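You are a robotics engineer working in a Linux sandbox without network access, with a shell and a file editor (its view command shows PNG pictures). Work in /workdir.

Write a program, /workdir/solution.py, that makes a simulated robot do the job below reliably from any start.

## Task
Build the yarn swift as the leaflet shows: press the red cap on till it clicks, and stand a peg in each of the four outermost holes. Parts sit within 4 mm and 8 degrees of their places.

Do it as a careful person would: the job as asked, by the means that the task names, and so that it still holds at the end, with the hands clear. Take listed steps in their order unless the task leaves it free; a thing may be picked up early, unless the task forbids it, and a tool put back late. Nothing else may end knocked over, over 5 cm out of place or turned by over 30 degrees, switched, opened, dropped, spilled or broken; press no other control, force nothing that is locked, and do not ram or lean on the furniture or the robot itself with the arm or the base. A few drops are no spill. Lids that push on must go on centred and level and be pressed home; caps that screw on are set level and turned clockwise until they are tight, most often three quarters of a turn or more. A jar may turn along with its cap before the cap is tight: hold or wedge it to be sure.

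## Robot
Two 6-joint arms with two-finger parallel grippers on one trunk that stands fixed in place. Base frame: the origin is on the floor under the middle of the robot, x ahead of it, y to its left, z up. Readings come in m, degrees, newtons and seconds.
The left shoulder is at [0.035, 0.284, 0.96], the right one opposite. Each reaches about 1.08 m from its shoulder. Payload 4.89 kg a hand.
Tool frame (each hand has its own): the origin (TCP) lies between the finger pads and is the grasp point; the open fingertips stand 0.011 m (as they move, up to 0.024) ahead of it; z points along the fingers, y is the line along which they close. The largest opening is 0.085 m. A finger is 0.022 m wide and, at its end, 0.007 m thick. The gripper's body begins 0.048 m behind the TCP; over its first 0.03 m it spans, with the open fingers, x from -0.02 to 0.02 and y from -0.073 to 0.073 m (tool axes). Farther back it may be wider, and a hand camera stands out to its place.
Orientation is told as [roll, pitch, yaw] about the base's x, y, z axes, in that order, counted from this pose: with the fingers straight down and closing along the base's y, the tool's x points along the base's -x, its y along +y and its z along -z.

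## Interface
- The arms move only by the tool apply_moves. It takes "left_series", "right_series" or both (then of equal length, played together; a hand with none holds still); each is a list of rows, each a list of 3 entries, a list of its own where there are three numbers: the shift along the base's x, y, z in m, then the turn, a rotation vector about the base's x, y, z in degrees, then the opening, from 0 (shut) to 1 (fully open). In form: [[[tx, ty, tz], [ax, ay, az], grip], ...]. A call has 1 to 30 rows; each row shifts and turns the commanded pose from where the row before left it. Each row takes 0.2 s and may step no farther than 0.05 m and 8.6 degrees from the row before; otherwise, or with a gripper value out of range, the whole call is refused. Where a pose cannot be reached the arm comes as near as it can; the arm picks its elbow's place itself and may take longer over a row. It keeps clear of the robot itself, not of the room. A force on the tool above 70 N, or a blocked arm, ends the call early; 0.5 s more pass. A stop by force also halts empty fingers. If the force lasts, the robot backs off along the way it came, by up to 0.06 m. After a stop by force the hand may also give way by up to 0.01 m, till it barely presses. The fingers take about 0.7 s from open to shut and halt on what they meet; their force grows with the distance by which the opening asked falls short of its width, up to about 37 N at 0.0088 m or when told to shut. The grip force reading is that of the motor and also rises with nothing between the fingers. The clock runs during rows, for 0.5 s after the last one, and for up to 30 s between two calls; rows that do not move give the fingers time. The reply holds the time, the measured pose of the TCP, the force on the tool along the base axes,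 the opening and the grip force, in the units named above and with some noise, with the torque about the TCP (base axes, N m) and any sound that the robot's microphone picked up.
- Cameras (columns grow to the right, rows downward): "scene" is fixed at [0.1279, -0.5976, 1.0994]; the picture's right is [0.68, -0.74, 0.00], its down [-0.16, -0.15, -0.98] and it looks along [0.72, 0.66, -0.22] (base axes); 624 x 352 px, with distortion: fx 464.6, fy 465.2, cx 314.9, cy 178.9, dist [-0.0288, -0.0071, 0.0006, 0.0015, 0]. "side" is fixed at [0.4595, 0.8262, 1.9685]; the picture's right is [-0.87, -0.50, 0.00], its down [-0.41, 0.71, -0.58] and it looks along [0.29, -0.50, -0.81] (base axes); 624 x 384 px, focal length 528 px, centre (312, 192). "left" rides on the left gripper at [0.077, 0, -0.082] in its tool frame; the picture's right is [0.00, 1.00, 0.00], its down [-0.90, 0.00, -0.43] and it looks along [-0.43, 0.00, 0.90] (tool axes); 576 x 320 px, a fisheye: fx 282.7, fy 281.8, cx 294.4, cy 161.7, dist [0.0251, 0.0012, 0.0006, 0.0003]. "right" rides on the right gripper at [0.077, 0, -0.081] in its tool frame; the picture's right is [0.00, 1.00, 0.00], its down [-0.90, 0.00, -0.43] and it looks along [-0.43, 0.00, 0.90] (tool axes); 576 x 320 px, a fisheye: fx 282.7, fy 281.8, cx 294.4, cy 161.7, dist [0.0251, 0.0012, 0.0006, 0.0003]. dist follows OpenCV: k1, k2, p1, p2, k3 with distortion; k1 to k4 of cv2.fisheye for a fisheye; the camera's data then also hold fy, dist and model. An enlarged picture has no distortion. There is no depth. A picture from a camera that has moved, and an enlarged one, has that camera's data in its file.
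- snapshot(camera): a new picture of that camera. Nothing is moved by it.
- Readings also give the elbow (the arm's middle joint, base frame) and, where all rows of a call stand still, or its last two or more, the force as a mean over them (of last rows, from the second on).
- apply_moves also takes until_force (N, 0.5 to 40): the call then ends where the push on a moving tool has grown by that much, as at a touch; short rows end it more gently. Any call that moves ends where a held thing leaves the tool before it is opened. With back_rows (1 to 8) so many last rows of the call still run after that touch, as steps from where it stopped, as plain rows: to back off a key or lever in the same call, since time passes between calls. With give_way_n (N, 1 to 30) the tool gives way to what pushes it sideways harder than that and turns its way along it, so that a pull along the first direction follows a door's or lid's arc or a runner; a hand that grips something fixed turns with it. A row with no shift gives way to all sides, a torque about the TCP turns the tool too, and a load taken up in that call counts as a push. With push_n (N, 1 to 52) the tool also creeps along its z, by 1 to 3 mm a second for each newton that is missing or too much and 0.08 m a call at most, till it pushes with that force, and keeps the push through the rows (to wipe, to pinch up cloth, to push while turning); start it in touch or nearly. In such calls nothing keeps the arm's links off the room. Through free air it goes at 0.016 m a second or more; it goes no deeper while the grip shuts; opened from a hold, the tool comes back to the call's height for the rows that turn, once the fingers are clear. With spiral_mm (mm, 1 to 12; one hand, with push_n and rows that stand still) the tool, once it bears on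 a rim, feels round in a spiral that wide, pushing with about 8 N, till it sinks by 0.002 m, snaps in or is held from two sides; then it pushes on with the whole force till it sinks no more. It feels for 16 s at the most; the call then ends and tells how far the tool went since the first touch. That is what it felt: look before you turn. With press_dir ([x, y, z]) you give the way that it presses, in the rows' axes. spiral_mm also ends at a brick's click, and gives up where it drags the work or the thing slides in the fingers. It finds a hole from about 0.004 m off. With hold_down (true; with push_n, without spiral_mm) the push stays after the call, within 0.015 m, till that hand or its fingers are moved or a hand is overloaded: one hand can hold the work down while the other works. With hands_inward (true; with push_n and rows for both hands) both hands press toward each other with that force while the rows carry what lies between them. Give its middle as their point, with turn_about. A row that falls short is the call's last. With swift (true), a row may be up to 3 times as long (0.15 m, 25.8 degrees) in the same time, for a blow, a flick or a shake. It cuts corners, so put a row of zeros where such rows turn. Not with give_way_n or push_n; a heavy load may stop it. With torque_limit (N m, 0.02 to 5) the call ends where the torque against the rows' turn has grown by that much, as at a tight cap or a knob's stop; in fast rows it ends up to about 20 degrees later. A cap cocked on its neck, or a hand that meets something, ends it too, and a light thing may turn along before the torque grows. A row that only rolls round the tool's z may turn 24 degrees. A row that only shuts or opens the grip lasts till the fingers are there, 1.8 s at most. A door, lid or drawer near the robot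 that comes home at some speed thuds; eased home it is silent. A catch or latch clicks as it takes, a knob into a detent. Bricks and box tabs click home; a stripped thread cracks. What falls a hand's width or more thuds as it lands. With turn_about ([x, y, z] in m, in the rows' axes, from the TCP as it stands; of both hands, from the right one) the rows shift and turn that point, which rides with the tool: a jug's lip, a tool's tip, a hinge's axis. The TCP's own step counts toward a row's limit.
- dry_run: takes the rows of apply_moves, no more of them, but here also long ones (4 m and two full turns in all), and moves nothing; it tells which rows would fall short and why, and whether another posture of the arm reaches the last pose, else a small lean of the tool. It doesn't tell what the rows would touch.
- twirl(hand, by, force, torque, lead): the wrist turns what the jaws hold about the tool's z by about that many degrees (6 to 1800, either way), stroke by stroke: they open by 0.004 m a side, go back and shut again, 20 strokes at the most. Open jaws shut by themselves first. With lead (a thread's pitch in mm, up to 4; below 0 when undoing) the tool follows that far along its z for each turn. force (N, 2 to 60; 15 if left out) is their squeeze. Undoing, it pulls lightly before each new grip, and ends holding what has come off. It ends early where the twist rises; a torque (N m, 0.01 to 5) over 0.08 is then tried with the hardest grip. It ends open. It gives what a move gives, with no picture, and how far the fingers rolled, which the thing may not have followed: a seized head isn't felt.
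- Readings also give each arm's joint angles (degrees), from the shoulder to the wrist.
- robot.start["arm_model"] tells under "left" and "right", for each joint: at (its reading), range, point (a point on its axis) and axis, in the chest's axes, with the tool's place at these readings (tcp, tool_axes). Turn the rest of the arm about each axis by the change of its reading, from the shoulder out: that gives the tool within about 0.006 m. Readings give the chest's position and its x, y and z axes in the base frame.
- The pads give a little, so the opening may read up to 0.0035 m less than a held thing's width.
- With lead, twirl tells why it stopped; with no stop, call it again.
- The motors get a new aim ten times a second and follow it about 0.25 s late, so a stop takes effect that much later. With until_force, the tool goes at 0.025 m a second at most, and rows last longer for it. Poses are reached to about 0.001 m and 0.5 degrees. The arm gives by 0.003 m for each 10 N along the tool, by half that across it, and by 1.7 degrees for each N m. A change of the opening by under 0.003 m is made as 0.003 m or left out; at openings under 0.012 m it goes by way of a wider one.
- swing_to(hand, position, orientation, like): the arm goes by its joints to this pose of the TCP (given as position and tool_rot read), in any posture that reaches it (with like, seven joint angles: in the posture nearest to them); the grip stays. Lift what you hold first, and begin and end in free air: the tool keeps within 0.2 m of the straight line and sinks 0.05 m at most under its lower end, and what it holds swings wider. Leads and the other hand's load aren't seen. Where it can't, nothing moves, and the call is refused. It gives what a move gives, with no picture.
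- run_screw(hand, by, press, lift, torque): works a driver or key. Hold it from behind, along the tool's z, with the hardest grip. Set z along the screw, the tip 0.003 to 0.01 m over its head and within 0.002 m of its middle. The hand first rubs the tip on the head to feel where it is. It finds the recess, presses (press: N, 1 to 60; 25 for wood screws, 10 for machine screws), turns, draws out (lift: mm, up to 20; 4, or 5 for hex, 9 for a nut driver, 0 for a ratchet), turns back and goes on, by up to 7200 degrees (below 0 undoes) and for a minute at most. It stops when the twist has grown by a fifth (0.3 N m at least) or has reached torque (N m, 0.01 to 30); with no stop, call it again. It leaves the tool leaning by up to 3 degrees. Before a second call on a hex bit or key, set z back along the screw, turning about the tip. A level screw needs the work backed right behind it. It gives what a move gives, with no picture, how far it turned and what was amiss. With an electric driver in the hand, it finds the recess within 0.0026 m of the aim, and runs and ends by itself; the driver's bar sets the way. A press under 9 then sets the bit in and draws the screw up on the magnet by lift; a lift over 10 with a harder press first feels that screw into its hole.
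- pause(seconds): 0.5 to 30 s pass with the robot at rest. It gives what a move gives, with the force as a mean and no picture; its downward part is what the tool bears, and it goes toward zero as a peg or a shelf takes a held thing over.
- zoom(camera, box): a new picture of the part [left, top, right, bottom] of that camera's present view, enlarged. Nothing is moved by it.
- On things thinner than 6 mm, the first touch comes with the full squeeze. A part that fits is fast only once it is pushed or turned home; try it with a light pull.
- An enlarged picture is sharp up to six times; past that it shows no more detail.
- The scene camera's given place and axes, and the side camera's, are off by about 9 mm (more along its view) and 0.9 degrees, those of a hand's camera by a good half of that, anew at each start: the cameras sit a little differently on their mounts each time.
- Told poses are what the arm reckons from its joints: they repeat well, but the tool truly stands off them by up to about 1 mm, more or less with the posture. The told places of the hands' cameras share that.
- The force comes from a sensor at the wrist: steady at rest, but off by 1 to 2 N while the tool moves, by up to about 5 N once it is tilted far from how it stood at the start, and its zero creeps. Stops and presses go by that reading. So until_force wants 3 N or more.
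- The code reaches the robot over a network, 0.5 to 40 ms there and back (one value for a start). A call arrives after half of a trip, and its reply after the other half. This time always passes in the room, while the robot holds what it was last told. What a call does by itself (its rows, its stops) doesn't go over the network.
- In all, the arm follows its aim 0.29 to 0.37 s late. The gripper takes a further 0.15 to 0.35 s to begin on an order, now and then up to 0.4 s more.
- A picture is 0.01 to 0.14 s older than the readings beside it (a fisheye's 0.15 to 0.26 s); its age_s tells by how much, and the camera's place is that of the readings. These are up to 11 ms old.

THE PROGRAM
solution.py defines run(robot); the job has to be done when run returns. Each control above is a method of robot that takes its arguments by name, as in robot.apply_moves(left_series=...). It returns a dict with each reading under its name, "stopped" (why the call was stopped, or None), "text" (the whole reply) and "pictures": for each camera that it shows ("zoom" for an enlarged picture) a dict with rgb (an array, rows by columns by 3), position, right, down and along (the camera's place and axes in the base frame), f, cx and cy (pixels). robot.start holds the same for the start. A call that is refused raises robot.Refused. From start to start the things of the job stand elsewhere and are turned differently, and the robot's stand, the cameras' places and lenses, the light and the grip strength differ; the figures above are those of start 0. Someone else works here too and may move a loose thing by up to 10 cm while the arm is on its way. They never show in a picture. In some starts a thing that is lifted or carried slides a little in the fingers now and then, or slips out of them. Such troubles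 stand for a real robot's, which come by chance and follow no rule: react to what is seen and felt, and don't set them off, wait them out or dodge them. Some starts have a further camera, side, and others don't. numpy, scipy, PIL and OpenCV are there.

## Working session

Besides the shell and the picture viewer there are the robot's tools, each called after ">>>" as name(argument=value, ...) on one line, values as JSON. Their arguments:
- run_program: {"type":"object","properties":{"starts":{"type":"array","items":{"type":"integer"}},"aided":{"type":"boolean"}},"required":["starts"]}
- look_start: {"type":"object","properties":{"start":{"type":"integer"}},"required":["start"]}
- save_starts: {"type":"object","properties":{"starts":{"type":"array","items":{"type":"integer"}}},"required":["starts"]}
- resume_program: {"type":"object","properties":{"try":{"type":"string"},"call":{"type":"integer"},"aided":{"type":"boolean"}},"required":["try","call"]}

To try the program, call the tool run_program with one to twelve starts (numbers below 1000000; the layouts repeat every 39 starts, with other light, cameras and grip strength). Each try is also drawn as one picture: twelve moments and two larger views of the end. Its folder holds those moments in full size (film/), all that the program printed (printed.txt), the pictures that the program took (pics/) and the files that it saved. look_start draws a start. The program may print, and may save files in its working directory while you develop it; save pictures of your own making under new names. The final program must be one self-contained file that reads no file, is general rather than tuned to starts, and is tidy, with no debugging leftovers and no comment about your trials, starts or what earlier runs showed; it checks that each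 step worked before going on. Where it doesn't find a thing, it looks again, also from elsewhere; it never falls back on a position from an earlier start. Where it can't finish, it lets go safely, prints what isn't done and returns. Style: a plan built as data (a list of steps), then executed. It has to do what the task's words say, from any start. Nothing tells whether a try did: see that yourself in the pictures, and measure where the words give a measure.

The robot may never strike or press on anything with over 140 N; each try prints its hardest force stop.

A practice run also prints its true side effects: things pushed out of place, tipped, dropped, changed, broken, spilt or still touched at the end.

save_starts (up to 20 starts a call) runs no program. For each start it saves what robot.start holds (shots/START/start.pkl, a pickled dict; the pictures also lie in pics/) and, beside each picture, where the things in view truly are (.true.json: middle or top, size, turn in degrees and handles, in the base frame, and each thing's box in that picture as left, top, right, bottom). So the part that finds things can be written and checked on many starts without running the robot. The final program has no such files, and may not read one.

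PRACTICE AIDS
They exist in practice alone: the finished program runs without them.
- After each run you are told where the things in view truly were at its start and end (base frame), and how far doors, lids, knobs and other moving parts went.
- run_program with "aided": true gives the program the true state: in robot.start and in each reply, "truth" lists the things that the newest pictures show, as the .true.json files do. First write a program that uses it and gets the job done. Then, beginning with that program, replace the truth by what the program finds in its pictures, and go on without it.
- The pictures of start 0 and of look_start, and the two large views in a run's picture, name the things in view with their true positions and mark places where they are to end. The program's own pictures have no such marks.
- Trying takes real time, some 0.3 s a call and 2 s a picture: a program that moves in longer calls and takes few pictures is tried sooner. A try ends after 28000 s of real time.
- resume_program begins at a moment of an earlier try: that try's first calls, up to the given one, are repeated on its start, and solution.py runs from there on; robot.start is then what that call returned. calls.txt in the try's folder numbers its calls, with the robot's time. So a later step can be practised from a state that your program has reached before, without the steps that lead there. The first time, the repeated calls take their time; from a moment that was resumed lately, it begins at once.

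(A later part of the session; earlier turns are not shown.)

View /workdir/tmp/b.png

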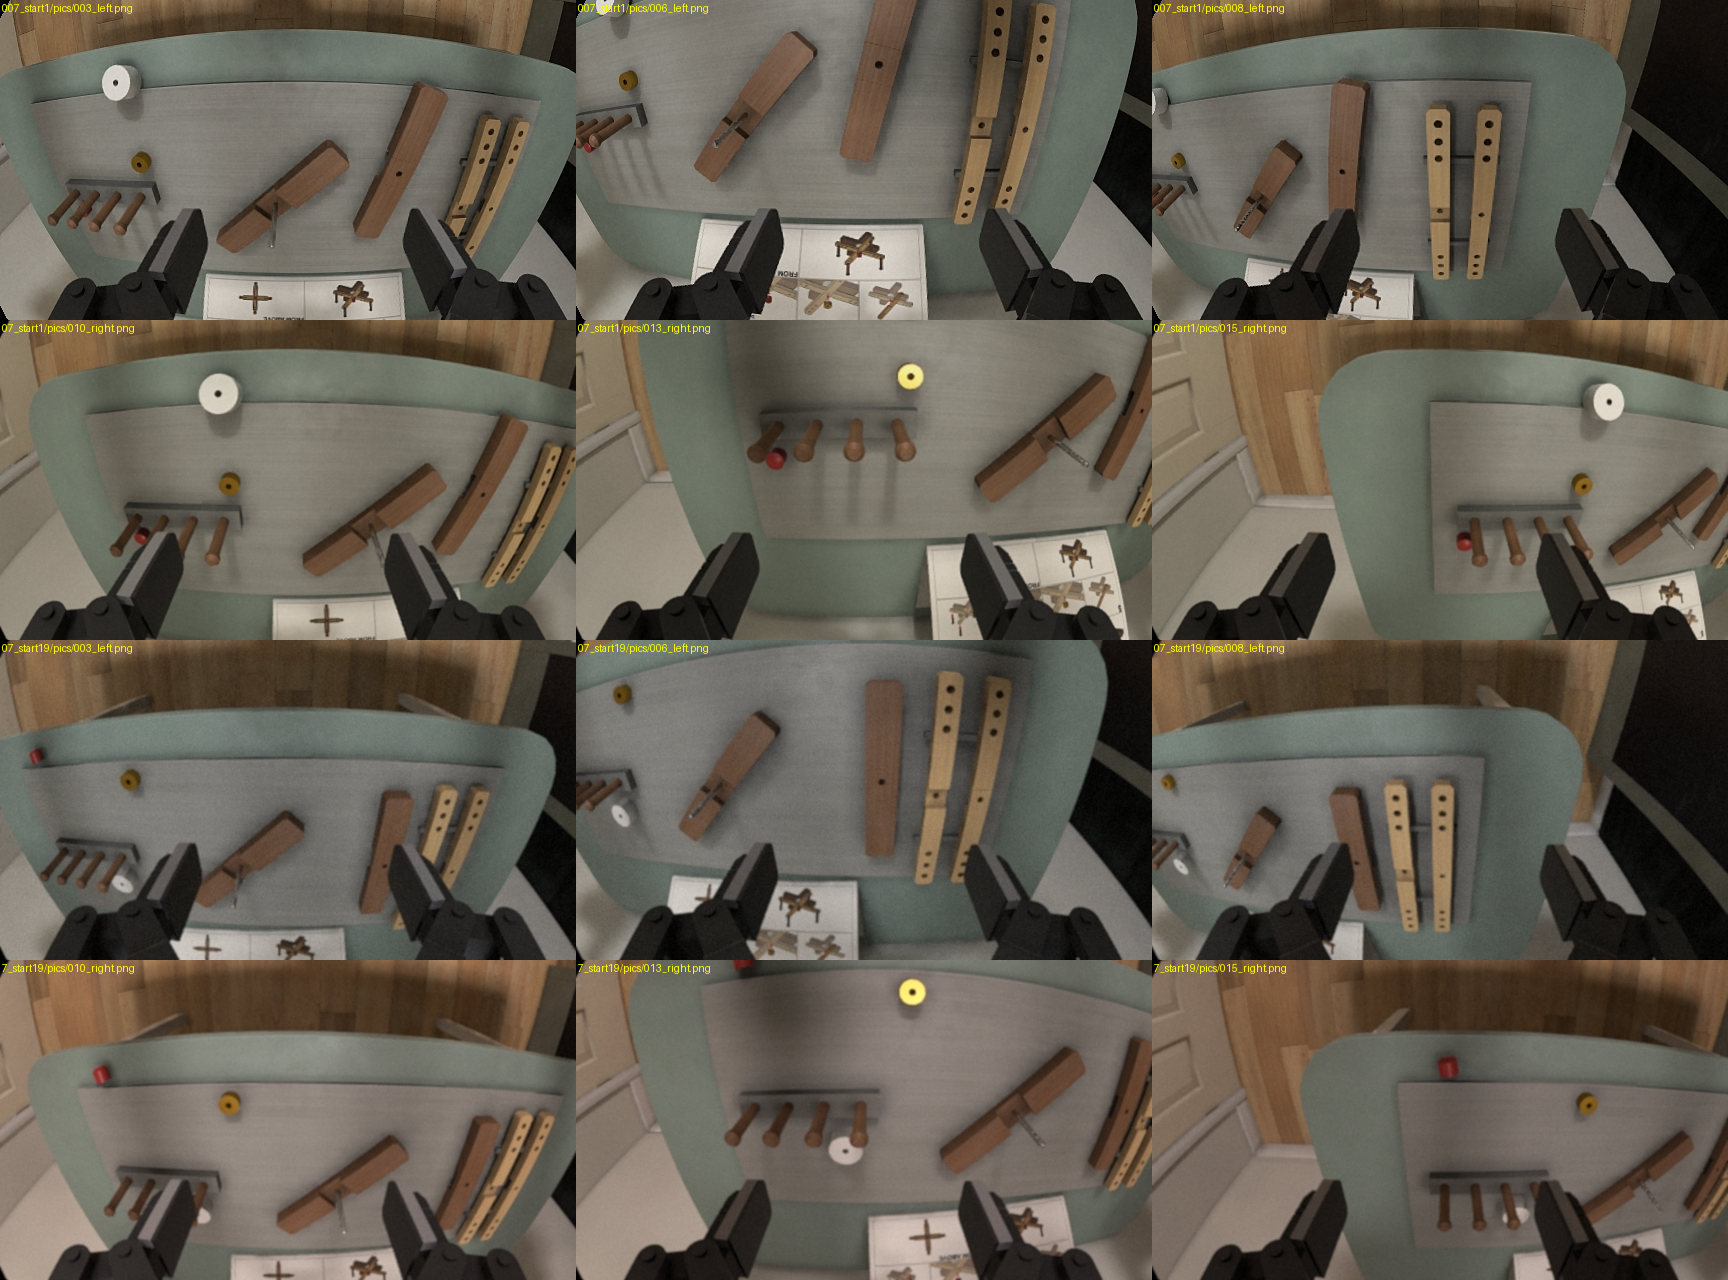

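```bash
cd /workdir && ls -la . src tmp runs | head -100 && cat src/a_geometry.py
```

```text
.:
total 76
drwxr-xr-x  8 agent agent 4096 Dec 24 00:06 .
drwxr-xr-x 22 root  root  4096 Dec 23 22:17 ..
-rw-r--r--  1 agent agent 1315 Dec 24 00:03 dev.py
-rw-r--r--  1 agent agent 2778 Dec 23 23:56 explib.py
-rw-r--r--  1 agent agent 2468 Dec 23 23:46 kin.py
-rw-r--r--  1 agent agent  623 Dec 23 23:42 ls_starts.py
-rw-r--r--  1 agent agent  631 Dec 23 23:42 mont.py
drwxr-xr-x  2 agent agent 4096 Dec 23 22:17 pics
drwxr-xr-x 19 agent agent 4096 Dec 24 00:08 runs
drwxr-xr-x 22 agent agent 4096 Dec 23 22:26 shots
-rw-r--r--  1 agent agent 3074 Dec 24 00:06 solution.py
drwxr-xr-x  2 agent agent 4096 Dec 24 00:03 src
drwxr-xr-x  3 agent agent 4096 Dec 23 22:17 start0
-rw-r--r--  1 agent agent  754 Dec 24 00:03 t_cal.py
-rw-r--r--  1 agent agent 2242 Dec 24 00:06 t_col.py
-rw-r--r--  1 agent agent 3244 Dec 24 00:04 t_dims.py
-rw-r--r--  1 agent agent 2208 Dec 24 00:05 t_dims2.py
drwxr-xr-x  2 agent agent 4096 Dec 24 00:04 tmp
-rw-r--r--  1 agent agent  382 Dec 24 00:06 truth.py

runs:
total 76
drwxr-xr-x 19 agent agent 4096 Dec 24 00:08 .
drwxr-xr-x  8 agent agent 4096 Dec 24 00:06 ..
drwxr-xr-x  4 agent agent 4096 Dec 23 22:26 002_start0
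drwxr-xr-x  3 agent agent 4096 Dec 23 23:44 003_start2
drwxr-xr-x  4 agent agent 4096 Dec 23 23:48 004_start0
drwxr-xr-x  4 agent agent 4096 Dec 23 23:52 005_start0
drwxr-xr-x  4 agent agent 4096 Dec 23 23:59 006_start0
drwxr-xr-x  4 agent agent 4096 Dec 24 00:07 007_start1
drwxr-xr-x  4 agent agent 4096 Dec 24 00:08 007_start12
drwxr-xr-x  4 agent agent 4096 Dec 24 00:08 007_start13
drwxr-xr-x  4 agent agent 4096 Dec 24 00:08 007_start15
drwxr-xr-x  4 agent agent 4096 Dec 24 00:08 007_start17
drwxr-xr-x  4 agent agent 4096 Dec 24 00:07 007_start19
drwxr-xr-x  4 agent agent 4096 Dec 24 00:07 007_start2
drwxr-xr-x  4 agent agent 4096 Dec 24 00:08 007_start3
drwxr-xr-x  4 agent agent 4096 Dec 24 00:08 007_start4
drwxr-xr-x  4 agent agent 4096 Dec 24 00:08 007_start5
drwxr-xr-x  4 agent agent 4096 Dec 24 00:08 007_start6
drwxr-xr-x  4 agent agent 4096 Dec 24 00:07 007_start9

src:
total 32
drwxr-xr-x 2 agent agent  4096 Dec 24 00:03 .
drwxr-xr-x 8 agent agent  4096 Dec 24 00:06 ..
-rw-r--r-- 1 agent agent  9831 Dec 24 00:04 a_geometry.py
-rw-r--r-- 1 agent agent 11545 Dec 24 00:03 b_vision.py

tmp:
total 2872
drwxr-xr-x 2 agent agent    4096 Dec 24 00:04 .
drwxr-xr-x 8 agent agent    4096 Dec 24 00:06 ..
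-rw-r--r-- 1 agent agent   65425 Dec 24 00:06 a.png
-rw-r--r-- 1 agent agent     267 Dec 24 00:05 a.txt
-rw-r--r-- 1 agent agent 2851234 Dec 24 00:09 b.png
-rw-r--r-- 1 agent agent     196 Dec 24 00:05 b.txt
-rw-r--r-- 1 agent agent     457 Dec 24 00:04 mounts0.pkl
"""Builds the yarn swift: stacks the parts on the spindle, clicks the cap on, stands the pegs.

Every part is found by its colour, measured by fitting its edges in enlarged hand-camera
pictures, measured again in the fingers, and checked once it is in its place.
Lengths are in metres, angles in degrees, poses are 4 x 4 matrices in the base frame.
"""
from dataclasses import dataclass, field

import cv2
import numpy as np
from scipy import ndimage
from scipy.spatial.transform import Rotation

MM = 0.001
UP = np.array([0.0, 0.0, 1.0])
FINGERS_DOWN = np.diag([-1.0, 1.0, -1.0])


# ---------------------------------------------------------------- poses

def pose(position=(0, 0, 0), axes=np.eye(3)):
    result = np.eye(4)
    result[:3, :3], result[:3, 3] = axes, position
    return result


def turn(vector):
    return Rotation.from_rotvec(vector, degrees=True).as_matrix()


def turn_between(start, end):
    return Rotation.from_matrix(end[:3, :3] @ start[:3, :3].T).as_rotvec(degrees=True)


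def inverse(frame):
    return pose(-frame[:3, :3].T @ frame[:3, 3], frame[:3, :3].T)


def carry(frame, points):
    return np.asarray(points) @ frame[:3, :3].T + frame[:3, 3]


def shifted(frame, shift):
    return pose(frame[:3, 3] + shift, frame[:3, :3])


def nudged(frame, change, axes=np.eye(3)):
    """The frame shifted (mm) and turned about its origin (degrees) along the given axes."""
    return pose(frame[:3, 3] + axes @ change[:3] * MM, turn(axes @ change[3:]) @ frame[:3, :3])


def level(position, yaw=0.0):
    return pose(position, turn(UP * yaw))


def tool_axes(yaw, lean):
    """Fingers leaning towards the yaw; a positive lean lowers the hand camera."""
    return turn(UP * yaw) @ turn([0, -lean, 0]) @ FINGERS_DOWN


def unit(vectors):
    vectors = np.asarray(vectors, float)
    return vectors / np.maximum(np.linalg.norm(vectors, axis=-1, keepdims=True), 1e-12)


def heading(vector):
    return np.degrees(np.arctan2(vector[1], vector[0]))


def tilt(frame):
    return np.degrees(np.arccos(np.clip(frame[2, 2], -1, 1)))


def wrapped(angle, period=360.0):
    return (angle + period / 2) % period - period / 2


def apart(first, second):
    return np.linalg.norm(first[:3, 3] - second[:3, 3])


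def line(start, end, spacing):
    """Evenly spread points between two points, the ends left out."""
    start, end = np.asarray(start, float), np.asarray(end, float)
    count = max(1, int(np.linalg.norm(end - start) / spacing))
    return start + ((np.arange(count) + 0.5) / count)[:, None] * (end - start)


# ---------------------------------------------------------------- shapes

def edge_rows(points, tangents, first, second):
    """Edge samples: point, tangent and the normals of the two faces that meet there."""
    return np.stack(np.broadcast_arrays(points, unit(tangents), unit(first), unit(second)), 1)


def spokes(count):
    angles = np.arange(count) * 2 * np.pi / count
    return np.stack([np.cos(angles), np.sin(angles), np.zeros(count)], 1)


def hole_rim(centre, radius, normal):
    out = spokes(28)
    return edge_rows(centre + radius * out, np.cross(UP, out), normal, normal)


def prism_edges(corners, bottom, top, spacing):
    corners = np.array([[x, y, 0.0] for x, y in corners])
    sides = np.roll(corners, -1, 0) - corners
    normals = np.cross(sides, UP)
    rows = []
    for corner, side, normal, before in zip(corners, sides, normals, np.roll(normals, 1, 0)):
        along = line(corner, corner + side, spacing)
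        rows += [edge_rows(along + top * UP, side, UP, normal),
                 edge_rows(along + bottom * UP, side, -UP, normal),
                 edge_rows(line(corner + bottom * UP, corner + top * UP, spacing), UP, before, normal)]
    return np.concatenate(rows)


def outside_distance(across, along):
    return np.hypot(np.maximum(across, 0), np.maximum(along, 0)) + np.minimum(np.maximum(across, along), 0)


class Block:
    """A plain box round its origin."""

    def __init__(self, length, width, height):
        self.length, self.width, self.height = length, width, height
        corners = np.array([(1, -1), (1, 1), (-1, 1), (-1, -1)]) * [length / 2, width / 2]
        self.edges = prism_edges(corners, -height / 2, height / 2, 8 * MM)

    def distance(self, points):
        over = np.abs(points) - np.array([self.length, self.width, self.height]) / 2
        return outside_distance(outside_distance(over[..., 0], over[..., 1]), over[..., 2])


class Round:
    """A turned part round its middle; the profile lists (radius, height) in mm from the bottom up."""

    def __init__(self, profile, bores=(0, 0)):
        profile = np.array(profile, float) * MM
        self.height = profile[-1, 1]
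        self.radii, self.levels = profile[:, 0], profile[:, 1] - self.height / 2
        self.length = self.width = 2 * self.radii.max()
        out = spokes(60)
        round_about = np.cross(UP, out)
        steps = np.diff(profile, axis=0)
        normals = [-UP] + [rise * out - flare * UP for flare, rise in steps] + [UP]
        rings = [radius * out + height * UP for radius, height in zip(self.radii, self.levels)]
        rows = []
        for index, ring in enumerate(rings):
            below, above = unit(normals[index]), unit(normals[index + 1])
            if np.sum(np.cross(above, below) * round_about) > 0:
                rows.append(edge_rows(ring, round_about, below, above)[::1 if self.radii[index] > 7 * MM else 3])
        ahead, behind = turn(UP * 3), turn(UP * -3)
        for low, high, normal, step in zip(rings, rings[1:], normals[1:], steps):
            if step[1] > MM:
                for share in line([0], [1], 1.5 * MM / np.hypot(*step)):
                    rows.append(edge_rows(low + share * (high - low), high - low, normal @ ahead, normal @ behind))
        for bore, side in zip(bores, (-1, 1)):
            if bore:
                rows.append(hole_rim(side * UP * self.height / 2, bore * MM / 2, side * UP))
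        self.edges = np.concatenate(rows)

    def distance(self, points):
        radius = np.interp(points[..., 2], self.levels, self.radii)
        return outside_distance(np.hypot(points[..., 0], points[..., 1]) - radius,
                                np.abs(points[..., 2]) - self.height / 2)


class Bar:
    """A bar along x with cut corners and a half-lap notch on its top (side 1) or bottom (side -1)."""

    def __init__(self, size, corner, notch, side, holes=(), bore=0, spindle=None):
        self.length, self.width, self.height = np.array(size) * MM
        self.corner, self.notch, self.side, self.spindle = corner * MM, notch * MM, side, spindle
        x, y, z, n, c = self.length / 2, self.width / 2, self.height / 2, self.notch / 2, self.corner
        end = np.array([(n, -y), (x - c, -y), (x, c - y), (x, y - c), (x - c, y), (n, y)])
        middle = [(n, -y), (n, y), (-n, y), (-n, -y)]
        rows = np.concatenate([prism_edges(end, -z, z, 2.5 * MM), prism_edges(-end, -z, z, 2.5 * MM),
                               prism_edges(middle, *sorted((0, -side * z)), 2.5 * MM)])
        probe = 0.3 * MM * (rows[:, 2] - rows[:, 3])
        rows = [rows[(self.wood(rows[:, 0] + probe) > 0) & (self.wood(rows[:, 0] - probe) > 0)]]
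        for face in (UP, -UP):
            for offset, diameter in holes:
                rows += [hole_rim(face * z + [way * offset * MM, 0, 0], diameter * MM / 2, face) for way in (1, -1)]
            if bore:
                rows.append(hole_rim(face * z * (face[2] != side), bore * MM / 2, face))
        if spindle:
            rows.append(spindle.edges + np.array([UP * spindle.height / 2, 0 * UP, 0 * UP, 0 * UP]))
        self.edges = np.concatenate(rows)

    def wood(self, points):
        x, y = np.abs(points[..., 0]) - self.length / 2, np.abs(points[..., 1]) - self.width / 2
        plan = np.maximum(outside_distance(x, y), (x + y + self.corner) / np.sqrt(2))
        notch = np.maximum(np.abs(points[..., 0]) - self.notch / 2, -self.side * points[..., 2])
        return np.maximum(outside_distance(plan, np.abs(points[..., 2]) - self.height / 2), -notch)

    def distance(self, points):
        if not self.spindle:
            return self.wood(points)
        return np.minimum(self.wood(points), self.spindle.distance(points - UP * self.spindle.height / 2))


@dataclass(eq=False)
class Thing:
    name: str
    shape: object
    colour: str = ""
    pose: np.ndarray = None
    placed: bool = False

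    def distance(self, points):
        return self.shape.distance(carry(inverse(self.pose), points))

    def outline(self):
        return carry(self.pose, self.shape.edges[:, 0])


def fingertip_reach(width):
    """How far the fingertips stand ahead of the TCP at this opening."""
    return np.sqrt(0.0571 ** 2 - (width / 2 - 0.0049) ** 2) - 0.0320


def gripper_balls(width):
    """The gripper as rows of (x, y, z, radius) in its tool frame."""
    gap, tip = width / 2 / MM, fingertip_reach(width) / MM
    finger = [(x, gap + 3.5, tip - z, 3.5) for x in (-7.5, -2.5, 2.5, 7.5) for z in np.arange(3.5, 35, 6)]
    finger += [(x, gap + y, tip, 0) for x in (-11, 11) for y in (0, 7)]
    finger += [(x, gap + 9, tip - z, 4.5) for x in (-5, 5) for z in (10, 18, 26, 34)]
    finger += [(x, y, z, 7.5) for x in (-6, 6)
               for y, z in np.linspace((gap + 22, tip - 48), (56.5 + gap / 8, -62 - gap * 0.58), 6)]
    finger += [(x, y, z, 6) for x in (-13, 0, 13) for y, z in np.linspace((gap + 7, tip - 42), (13, -77), 6)]
    finger += [(0, 8, -59, 11), (0, 16, -72, 16), (0, 25, -85, 18)]
    balls = finger + [(x, -y, z, r) for x, y, z, r in finger]
    balls += [(x, y, -108, 8) for x, y, _ in 30 * spokes(14)]
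    balls += [(0, 0, z, 42) for z in (-142, -175, -208, -242)]
    balls += [(80, 0, -99, 21), (55, 0, -113, 9), (-42, 0, -95, 19), (-42, 0, -110, 19)]
    return np.array(balls) * MM
```

```bash
cd /workdir && cat src/b_vision.py && cat dev.py truth.py kin.py mont.py explib.py
```

```text
# ---------------------------------------------------------------- pictures and edge fitting

def sample(image, pixels):
    """Bilinear samples of an image at pixels of shape (rows, columns, 2)."""
    pixels = pixels.astype(np.float32)
    return cv2.remap(image, pixels[..., 0], pixels[..., 1], cv2.INTER_LINEAR)


def told_frame(picture):
    axes = np.stack([picture["right"], picture["down"], picture["along"]], 1)
    return pose(picture["position"], Rotation.from_matrix(axes).as_matrix())


def to_pixels(lens, points):
    """Pixels of points that are given in the camera's axes."""
    x, y, z = np.moveaxis(points, -1, 0)
    if lens.get("model") == "fisheye":
        radius = np.maximum(np.hypot(x, y), 1e-9)
        angle = np.arctan2(radius, z)
        scale = angle * np.polyval([*lens["dist"][::-1], 1], np.minimum(angle, 1.6) ** 2) / radius
    else:
        scale = 1 / np.maximum(z, 1e-3)
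    return np.stack([lens["f"] * x * scale + lens["cx"] + PIXEL_ORIGIN,
                     lens.get("fy", lens["f"]) * y * scale + lens["cy"] + PIXEL_ORIGIN], -1)


PIXEL_ORIGIN = -0.5


class View:
    """One picture of a hand camera; `mount` is where that camera truly sits against its told place."""

    def __init__(self, picture, mount, tool, width):
        self.lens, self.mount, self.tool = picture, mount, tool
        self.told = told_frame(picture)
        self.rgb = cv2.GaussianBlur(picture["rgb"].astype(np.float32), (0, 0), 1.0)
        self.slopes = [cv2.Sobel(self.rgb, -1, *order, scale=1 / 8) for order in ((1, 0), (0, 1))]
        self.steepness = np.sqrt(sum((slope ** 2).sum(2) for slope in self.slopes))
        self.faint = max(1.0, 2.5 * np.median(self.steepness))
        balls = gripper_balls(width)
        balls = balls[balls[:, 2] > -0.08]
        self.fingers, self.finger_radii = carry(tool, balls[:, :3]), balls[:, 3] + 2 * MM

    @property
    def frame(self):
        return self.told @ self.mount

    @property
    def eye(self):
        return self.frame[:3, 3]

    def pixels(self, points):
        return to_pixels(self.lens, carry(inverse(self.frame), points))

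    def pixels_per_mm(self, point):
        return self.lens["f"] * MM / np.linalg.norm(point - self.eye)

    def frames(self, pixels, margin=3):
        return np.all((pixels > margin) & (pixels < np.array(self.rgb.shape[1::-1]) - 1 - margin), -1)

    def shows(self, points, things):
        """Which points are in the picture and hidden neither by the fingers nor by the things."""
        ranges = np.linalg.norm(points - self.eye, axis=1)
        rays = (points - self.eye) / ranges[:, None]
        fingers = self.fingers - self.eye
        along = rays @ fingers.T
        grazed = (fingers ** 2).sum(1) - along ** 2 < self.finger_radii ** 2
        shown = self.frames(self.pixels(points)) & ~np.any(grazed & (along < ranges[:, None] + 2 * MM), 1)
        steps = np.r_[1, 2, 3.5, np.arange(5, 130, 3.0)] * MM
        path = points[shown, None] - steps[:, None] * rays[shown, None]
        clear = np.ones(len(path), bool)
        for thing in things:
            clear &= thing.distance(path).min(1, initial=1) > -0.3 * MM
        shown[shown] = clear
        return shown

    def edges(self, thing, others):
        """The thing's edge samples that this view should show, and which of them stand out by their nature."""
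        rows = thing.shape.edges
        sight = carry(inverse(thing.pose), self.eye) - rows[:, 0]
        first, second = (np.sum(rows[:, column] * unit(sight), 1) for column in (2, 3))
        fold = np.sum(rows[:, 2] * rows[:, 3], 1)
        outline = (first * second < 0) | ((fold > 0.9999) & (first > 0.15))
        wanted = outline | ((fold < 0.8) & (first > 0) & (second > 0))
        wanted[wanted] = self.shows(carry(thing.pose, rows[wanted, 0]), [thing, *others])
        return rows[wanted], outline[wanted]

    def trace(self, frame, rows):
        """Pixels of edge samples and the edges' normals there."""
        pixels = self.pixels(carry(frame, rows[:, 0]))
        along = unit(self.pixels(carry(frame, rows[:, 0] + 0.1 * MM * rows[:, 1])) - pixels)
        return pixels, along[:, ::-1] * [1, -1]

    def nearest_edges(self, pixels, normals, reach):
        """For each sample the offset to the likeliest edge along its normal, and how clear that edge is."""
        offsets = np.arange(-reach - 1, reach + 1.1, 0.5)
        probes = pixels[:, None] + offsets[:, None] * normals[:, None]
        across, down = (sample(slope, probes) for slope in self.slopes)
        nx, ny = normals[:, None, :1], normals[:, None, 1:]
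        rise = np.linalg.norm(across * nx + down * ny, axis=2)
        skew = np.linalg.norm(across * ny - down * nx, axis=2)
        left, middle, right = rise[:, :-4], rise[:, 2:-2], rise[:, 4:]
        peak = (middle >= rise[:, 1:-3]) & (middle > rise[:, 3:-1]) & (middle > self.faint)
        peak &= middle > 1.5 * skew[:, 2:-2]
        clarity = peak * middle / (middle + 2 * self.faint)
        best = np.argmax(clarity * np.exp(-(offsets[2:-2] / reach) ** 2), 1)
        left, middle, right, clarity = (a[np.arange(len(best)), best] for a in (left, middle, right, clarity))
        fraction = np.clip((right - left) / np.maximum(2 * (2 * middle - left - right), 1e-6), -0.5, 0.5)
        return offsets[2:-2][best] + fraction, clarity

    def edge_directions(self, blur):
        """A blurred map of the doubled angle of the picture's edges."""
        across, down = self.slopes
        doubled = np.dstack([(across ** 2 - down ** 2).sum(2), 2 * (across * down).sum(2)])
        return cv2.GaussianBlur(doubled / (self.steepness ** 2 + (2 * self.faint) ** 2)[..., None], (0, 0), blur)


@dataclass
class Fit:
    pose: np.ndarray
    support: float
    matches: list = field(default_factory=list)


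def sweep(views, thing, others, spread, axes, rng):
    """The pose within the spread whose edges lie best on the pictures' edges, by a narrowing random search."""
    traced = []
    for view in views:
        rows, outline = view.edges(thing, others)
        keep = rng.permutation(len(rows))[:160]
        if len(keep):
            nx, ny = view.trace(thing.pose, rows[keep])[1].T
            doubled = np.stack([nx * nx - ny * ny, 2 * nx * ny], 1) * (0.5 + 0.5 * outline[keep, None])
            traced.append((view, rows[keep, 0] @ thing.pose[:3, :3].T, doubled))
    if not traced:
        return thing.pose
    changes = rng.normal(size=(1500, 6)) * spread
    changes[0] = 0
    for share in (0.3, 0.18, 0.1, 0.05):
        turns = Rotation.from_rotvec(changes[:, 3:] @ axes.T, degrees=True).as_matrix()
        origins = thing.pose[:3, 3] + changes[:, :3] @ axes.T * MM
        scores = 0
        for view, points, doubled in traced:
            blur = np.clip(share * spread[:3].max() * view.pixels_per_mm(thing.pose[:3, 3]) * 0.6, 1.5, 12)
            pixels = view.pixels(points @ turns.transpose(0, 2, 1) + origins[:, None])
            scores = scores + np.sum(sample(view.edge_directions(blur), pixels) * doubled, (1, 2))
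        best = changes[np.argsort(-scores)[:30]]
        changes = np.r_[best, best[rng.integers(30, size=700)] + rng.normal(size=(700, 6)) * spread * share]
    return nudged(thing.pose, best[0], axes)


def match_edges(views, thing, others, reach):
    """Pairs the thing's edge samples with picture edges within reach (mm); also the share that lies on one."""
    matches, found, expected = [], 0.0, 0.0
    for view in views:
        rows, outline = view.edges(thing, others)
        if len(rows):
            pixels, normals = view.trace(thing.pose, rows)
            scale = view.pixels_per_mm(thing.pose[:3, 3])
            offsets, clarity = view.nearest_edges(pixels, normals, max(2, round(reach * scale)))
            on_edge = (clarity > 0) & (np.abs(offsets) < 0.8 + 0.15 * scale)
            found += np.sum(on_edge * (0.3 + 0.7 * outline))
            expected += np.sum(0.3 + 0.7 * outline)
            matches.append((view, rows[:, 0], pixels + offsets[:, None] * normals, normals, clarity))
    return matches, found / max(expected, 40)


def misfit(matches, frame):
    return np.concatenate([np.sum((view.pixels(carry(frame, points)) - pixels) * normals, 1)
                           for view, points, pixels, normals, _ in matches])


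def settle(errors_of, matches, start, spread, slack):
    """Robust least squares for a change that is expected within the spread; slack is in pixels."""
    change = np.array(start, float)
    clarity = np.concatenate([match[4] for match in matches])
    for _ in range(4):
        errors = errors_of(change)
        slopes = np.stack([(errors_of(change + 0.01 * step) - errors) / 0.01 for step in np.eye(len(change))], 1)
        weights = clarity / (1 + (errors / slack) ** 2) ** 2 / slack ** 2 * min(1, 60 * len(matches) / len(errors))
        change -= np.linalg.solve(slopes.T @ (slopes * weights[:, None]) + np.diag(spread ** -2.0),
                                  slopes.T @ (weights * errors) + change / spread ** 2)
    return change


def polish(views, thing, others, spread, axes, expected):
    """Moves the thing onto the pictures' edges, holding it to the expected pose as the spread says."""
    change = np.r_[(thing.pose[:3, 3] - expected[:3, 3]) @ axes / MM, turn_between(expected, thing.pose) @ axes]
    scale = max(view.pixels_per_mm(expected[:3, 3]) for view in views)
    for reach in (1.6, 1.0, 0.6, 0.4):
        matches, _ = match_edges(views, thing, others, reach)
        if not matches:
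            return Fit(expected, 0.0)
        change = settle(lambda c: misfit(matches, nudged(expected, c, axes)), matches, change, spread,
                        max(0.8, 0.4 * reach * scale))
        thing.pose = nudged(expected, change, axes)
    matches, support = match_edges(views, thing, others, 0.4)
    return Fit(thing.pose, support, matches)


def fit(views, shape, guesses, spread, others=(), axes=np.eye(3)):
    """The best fitting pose of a shape near any of the guesses; spread is in mm and degrees along the axes."""
    rng, spread, fits = np.random.default_rng(0), np.array(spread, float), []
    for guess in guesses:
        for start in (guess, sweep(views, Thing("", shape, pose=guess), others, spread, axes, rng)):
            fits.append(polish(views, Thing("", shape, pose=start), others, spread, axes, guess))
    return max(fits, key=lambda candidate: candidate.support)


def calibrate(views, thing, others):
    """Corrects the views' common camera mount, and the thing's pose, so that all the views agree."""
    mount, told_mount, expected = views[0].mount, views[0].mount.copy(), thing.pose
    fits = [fit([view], thing.shape, [expected], (7, 7, 5, 0.7, 0.7, 3), others) for view in views]
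    good = [(view, single) for view, single in zip(views, fits) if single.support > 0.45]
    if len(good) < 3:
        return 0.0
    views = [view for view, _ in good]
    matches = [match for _, single in good for match in single.matches]

    def errors_of(change):
        mount[:] = told_mount @ nudged(np.eye(4), change[6:])
        return misfit(matches, nudged(expected, change[:6]))

    spread = np.array([20, 20, 20, 0.15, 0.15, 10, 6, 6, 6, 0.6, 0.6, 0.6])
    change, support = np.zeros(12), 0.0
    for slack in (40, 10, 3, 1.5, 1.0):
        change = settle(errors_of, matches, change, spread, slack)
        errors_of(change)
        thing.pose = nudged(expected, change[:6])
        if slack < 5:
            matches, support = match_edges(views, thing, others, 1.0)
    return support
import glob,pickle,sys,time
for f in sorted(glob.glob('/workdir/src/[a-f]_*.py')): exec(compile(open(f).read(),f,'exec'))
np.set_printoptions(precision=2,suppress=True,linewidth=170)
def draw(view,thing,others=(),img=None):
    im=view.lens['rgb'].copy() if img is None else img
    rows,out=view.edges(thing,others)
    if len(rows):
        px,n=view.trace(thing.pose,rows)
        off,cl=view.nearest_edges(px,n,3)
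        for p,o,c in zip(px,off,cl):
            col=(0,255,0) if c>0 and abs(o)<0.8+0.15*view.pixels_per_mm(thing.pose[:3,3]) else (255,0,255)
            cv2.circle(im,(int(p[0]*16),int(p[1]*16)),20,col,-1,cv2.LINE_AA,4)
    return im
def sheet(ims,fn,cols=4,s=0.8):
    ims=[cv2.resize(i,None,fx=s,fy=s,interpolation=cv2.INTER_AREA) for i in ims]
    h=max(i.shape[0] for i in ims); w=max(i.shape[1] for i in ims)
    M=np.zeros((h*((len(ims)+cols-1)//cols),w*cols,3),'u1')
    for k,i in enumerate(ims): M[k//cols*h:k//cols*h+i.shape[0],k%cols*w:k%cols*w+i.shape[1]]=i
    cv2.imwrite(fn,M[...,::-1])
def oldview(p,mounts):
    h=p['cam']; st=p['state']
    return View(p,mounts[h],pose(st[h+'_position'],Rotation.from_euler('xyz',st[h+'_tool_rot'],degrees=True).as_matrix()@FINGERS_DOWN),st[h+'_grip_width'])
def show(T): return f"{T[:3,3]*1e3} yaw {heading(T[:3,0]):.2f} tilt {tilt(T):.2f}"
import json,glob
def truth_of(s):
    things={}
    for f in glob.glob(f'shots/{s}/pics/*.true.json'):
        for t in json.load(open(f))['things']: things[(t['name'],tuple(t['centre']))]=t
    T=list(things.values())
    pegs=sorted([t['centre'] for t in T if t['name']=='yarn peg'],key=lambda c:c[1])
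    sp=[round(pegs[-1][0]+0.01,3),round(pegs[-1][1]+0.225,3)]
    return T,sp
import numpy as np, pickle
from scipy.spatial.transform import Rotation as Rot
R0=np.diag([-1.,1,-1])
def rv(v): return Rot.from_rotvec(v).as_matrix()
def tool_R(yaw,lean):
    return Rot.from_euler('z',yaw,degrees=True).as_matrix()@Rot.from_euler('y',-lean,degrees=True).as_matrix()@R0
class Arm:
    def __init__(s,m,chest):
        k=[0,1,3,4,5,6]
        s.at=np.radians(np.array(m['at'])[k]); s.rng=np.radians(np.array(m['range'])[k])
        s.pt=np.array(m['point'])[k]+chest; s.ax=np.array(m['axis'])[k]; s.ax/=np.linalg.norm(s.ax,axis=1)[:,None]
        s.tcp=np.array(m['tcp'])+chest; s.R=np.array(m['tool_axes']).T
    def fk(s,q):
        R=np.eye(3); t=np.zeros(3); P=[];A=[]
        for p,a,d in zip(s.pt,s.ax,q-s.at):
            P.append(R@p+t);A.append(R@a)
            Q=rv(a*d); t=t+R@(p-Q@p); R=R@Q
        return R@s.tcp+t,R@s.R,np.array(P),np.array(A)
    def ik(s,p,R,q=None):
        q=s.at.copy() if q is None else q.copy()
        for i in range(100):
            t,Q,P,A=s.fk(q)
            e=np.r_[p-t,0.3*Rot.from_matrix(R@Q.T).as_rotvec()]
            if np.linalg.norm(e)<1e-4: return q
            J=np.r_[np.cross(A,t-P).T,0.3*A.T]
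            dq=np.linalg.solve(J.T@J+1e-4*np.eye(6),J.T@e)
            q=np.clip(q+dq*min(1,0.3/np.abs(dq).max()),s.rng[:,0],s.rng[:,1])
        return None
if __name__=='__main__':
    st=pickle.load(open('shots/0/start.pkl','rb'))
    A={h:Arm(st['arm_model'][h],np.array(st['chest position'])) for h in('left','right')}
    print(np.array(st['arm_model']['right']['tool_axes']))
    def el(h,p,yaw,lean):
        q=A[h].ik(np.array(p),tool_R(yaw,lean))
        return '  --' if q is None else '%4.0f'%np.degrees(q[2])
    leans=[0,10,15,20,25,30,40,50]
    print(leans)
    for sp in [(0.835,0.045),(0.835,-0.055),(0.835,0.095),(0.885,0.095),(0.885,0.045),(0.885,-0.005),(0.885,-0.055)]:
        print(sp)
        for h,yaw,off,z in [('left',45,0.04,0.88),('left',-45,0.04,0.88),('right',45,0.04,0.88),('right',25,0,0.89),('left',-25,0,0.89)]:
            p=[sp[0]-off*np.cos(np.radians(yaw)),sp[1]-off*np.sin(np.radians(yaw)),z]
            print('  ',h,yaw,*[el(h,p,yaw,l) for l in leans])
        for h,s in [('right',-1),('right',1),('left',1)]:
            p=[sp[0]+0.106,sp[1]+s*0.106,0.91]
            print('   farhole',h,s,*[el(h,p,25 if h=='right' else -15,l) for l in leans])
        p=[sp[0]-0.106,sp[1]+0.106,0.91]
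        print('   nearleft right',*[el('right',p,30,l) for l in leans])
import sys
from PIL import Image, ImageDraw
def mont(out, files, cols=2, scale=1.0):
    ims=[Image.open(f).convert('RGB') for f in files]
    ims=[i.resize((int(i.width*scale),int(i.height*scale)),Image.LANCZOS) for i in ims]
    w=max(i.width for i in ims); h=max(i.height for i in ims)
    rows=(len(ims)+cols-1)//cols
    M=Image.new('RGB',(w*cols,h*rows))
    for k,(i,f) in enumerate(zip(ims,files)):
        d=ImageDraw.Draw(i); d.text((2,2),f[-28:],fill=(255,255,0))
        M.paste(i,((k%cols)*w,(k//cols)*h))
    M.save(out)
if __name__=='__main__':
    mont(sys.argv[1],sys.argv[4:],int(sys.argv[2]),float(sys.argv[3]))
import numpy as np, pickle, time
from scipy.spatial.transform import Rotation as Rot
R0=np.diag([-1.,1,-1])
def tool_R(yaw,lean):
    return Rot.from_euler('z',yaw,degrees=True).as_matrix()@Rot.from_euler('y',-lean,degrees=True).as_matrix()@R0
class X:
    def __init__(s,robot):
        s.r=robot; s.last=robot.start; s.grip={'left':1,'right':1}; s.ang={'left':(0,0),'right':(0,0)}; s.log=[]
    def pose(s,h):
        return np.array(s.last[h+'_position']),Rot.from_euler('xyz',s.last[h+'_tool_rot'],degrees=True).as_matrix()@R0
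    def go(s,h,p,yaw=None,lean=None,grip=None,step=0.045,still=0,**kw):
        p0,Ra=s.pose(h); y0,l0=s.ang[h]
        yaw=y0 if yaw is None else yaw; lean=l0 if lean is None else lean
        if grip is not None: s.grip[h]=grip
        n=int(max(1,np.ceil(np.linalg.norm(p-p0)/step),np.ceil(np.hypot(yaw-y0,lean-l0)/7.5)))
        rows=[]
        for i in range(1,n+1):
            Rb=tool_R(y0+(yaw-y0)*i/n,l0+(lean-l0)*i/n)
            rows.append([((np.array(p)-p0)/n).tolist(),Rot.from_matrix(Rb@Ra.T).as_rotvec(degrees=True).tolist(),s.grip[h]]); Ra=Rb
        rows+=[[[0,0,0],[0,0,0],s.grip[h]]]*still
        s.ang[h]=(yaw,lean)
        for i in range(0,len(rows),30):
            t=time.time()
            s.last=s.r.apply_moves(**{h+'_series':rows[i:i+30]},**kw)
        q,Q=s.pose(h)
        print(h,'go',np.round(p,4),yaw,lean,'err mm',np.round((q-p)*1e3,1),'deg',np.round(Rot.from_matrix(Q@tool_R(yaw,lean).T).as_rotvec(degrees=True),2),s.last['stopped'],list(s.last['pictures']),'t',s.last['time'],'F',s.last[h+'_contact_force'],'w',s.last[h+'_grip_width'],s.last[h+'_joint angles'],round(time.time()-t,1))
        return s.last
    def pic(s,cam,box=None,tag=''):
        r=s.r.snapshot(camera=cam) if box is None else s.r.zoom(camera=cam,box=[int(b) for b in box])
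        p=r['pictures'][cam if box is None else 'zoom']
        s.log.append(dict(p,cam=cam,tag=tag,box=box,state={k:v for k,v in s.last.items() if k not in('pictures',)}))
        pass
        return p
    def save(s): pickle.dump(s.log,open('log.pkl','wb'))
def fish(p,P):
    d=np.array(P)-p['position']; x,y,z=d@p['right'],d@p['down'],d@p['along']
    r=np.hypot(x,y); th=np.arctan2(r,z); k=p['dist']
    td=th*(1+k[0]*th**2+k[1]*th**4+k[2]*th**6+k[3]*th**8)
    return np.array([p['cx']+p['f']*td*x/r,p['cy']+p['fy']*td*y/r])
def look(x,h,P,half,tag=''):
    p,R=x.pose(h); c=dict(x.r.start['pictures'][h]); R_s=Rot.from_euler('xyz',x.r.start[h+'_tool_rot'],degrees=True).as_matrix()@R0
    Q=R@R_s.T
    c['position']=p+Q@(c['position']-np.array(x.r.start[h+'_position']))
    for k in('right','down','along'): c[k]=Q@c[k]
    u=fish(c,P)
    try: return x.pic(h,[u[0]-half,u[1]-half,u[0]+half,u[1]+half],tag)
    except Exception as e: print('REF',u,half,e)
```

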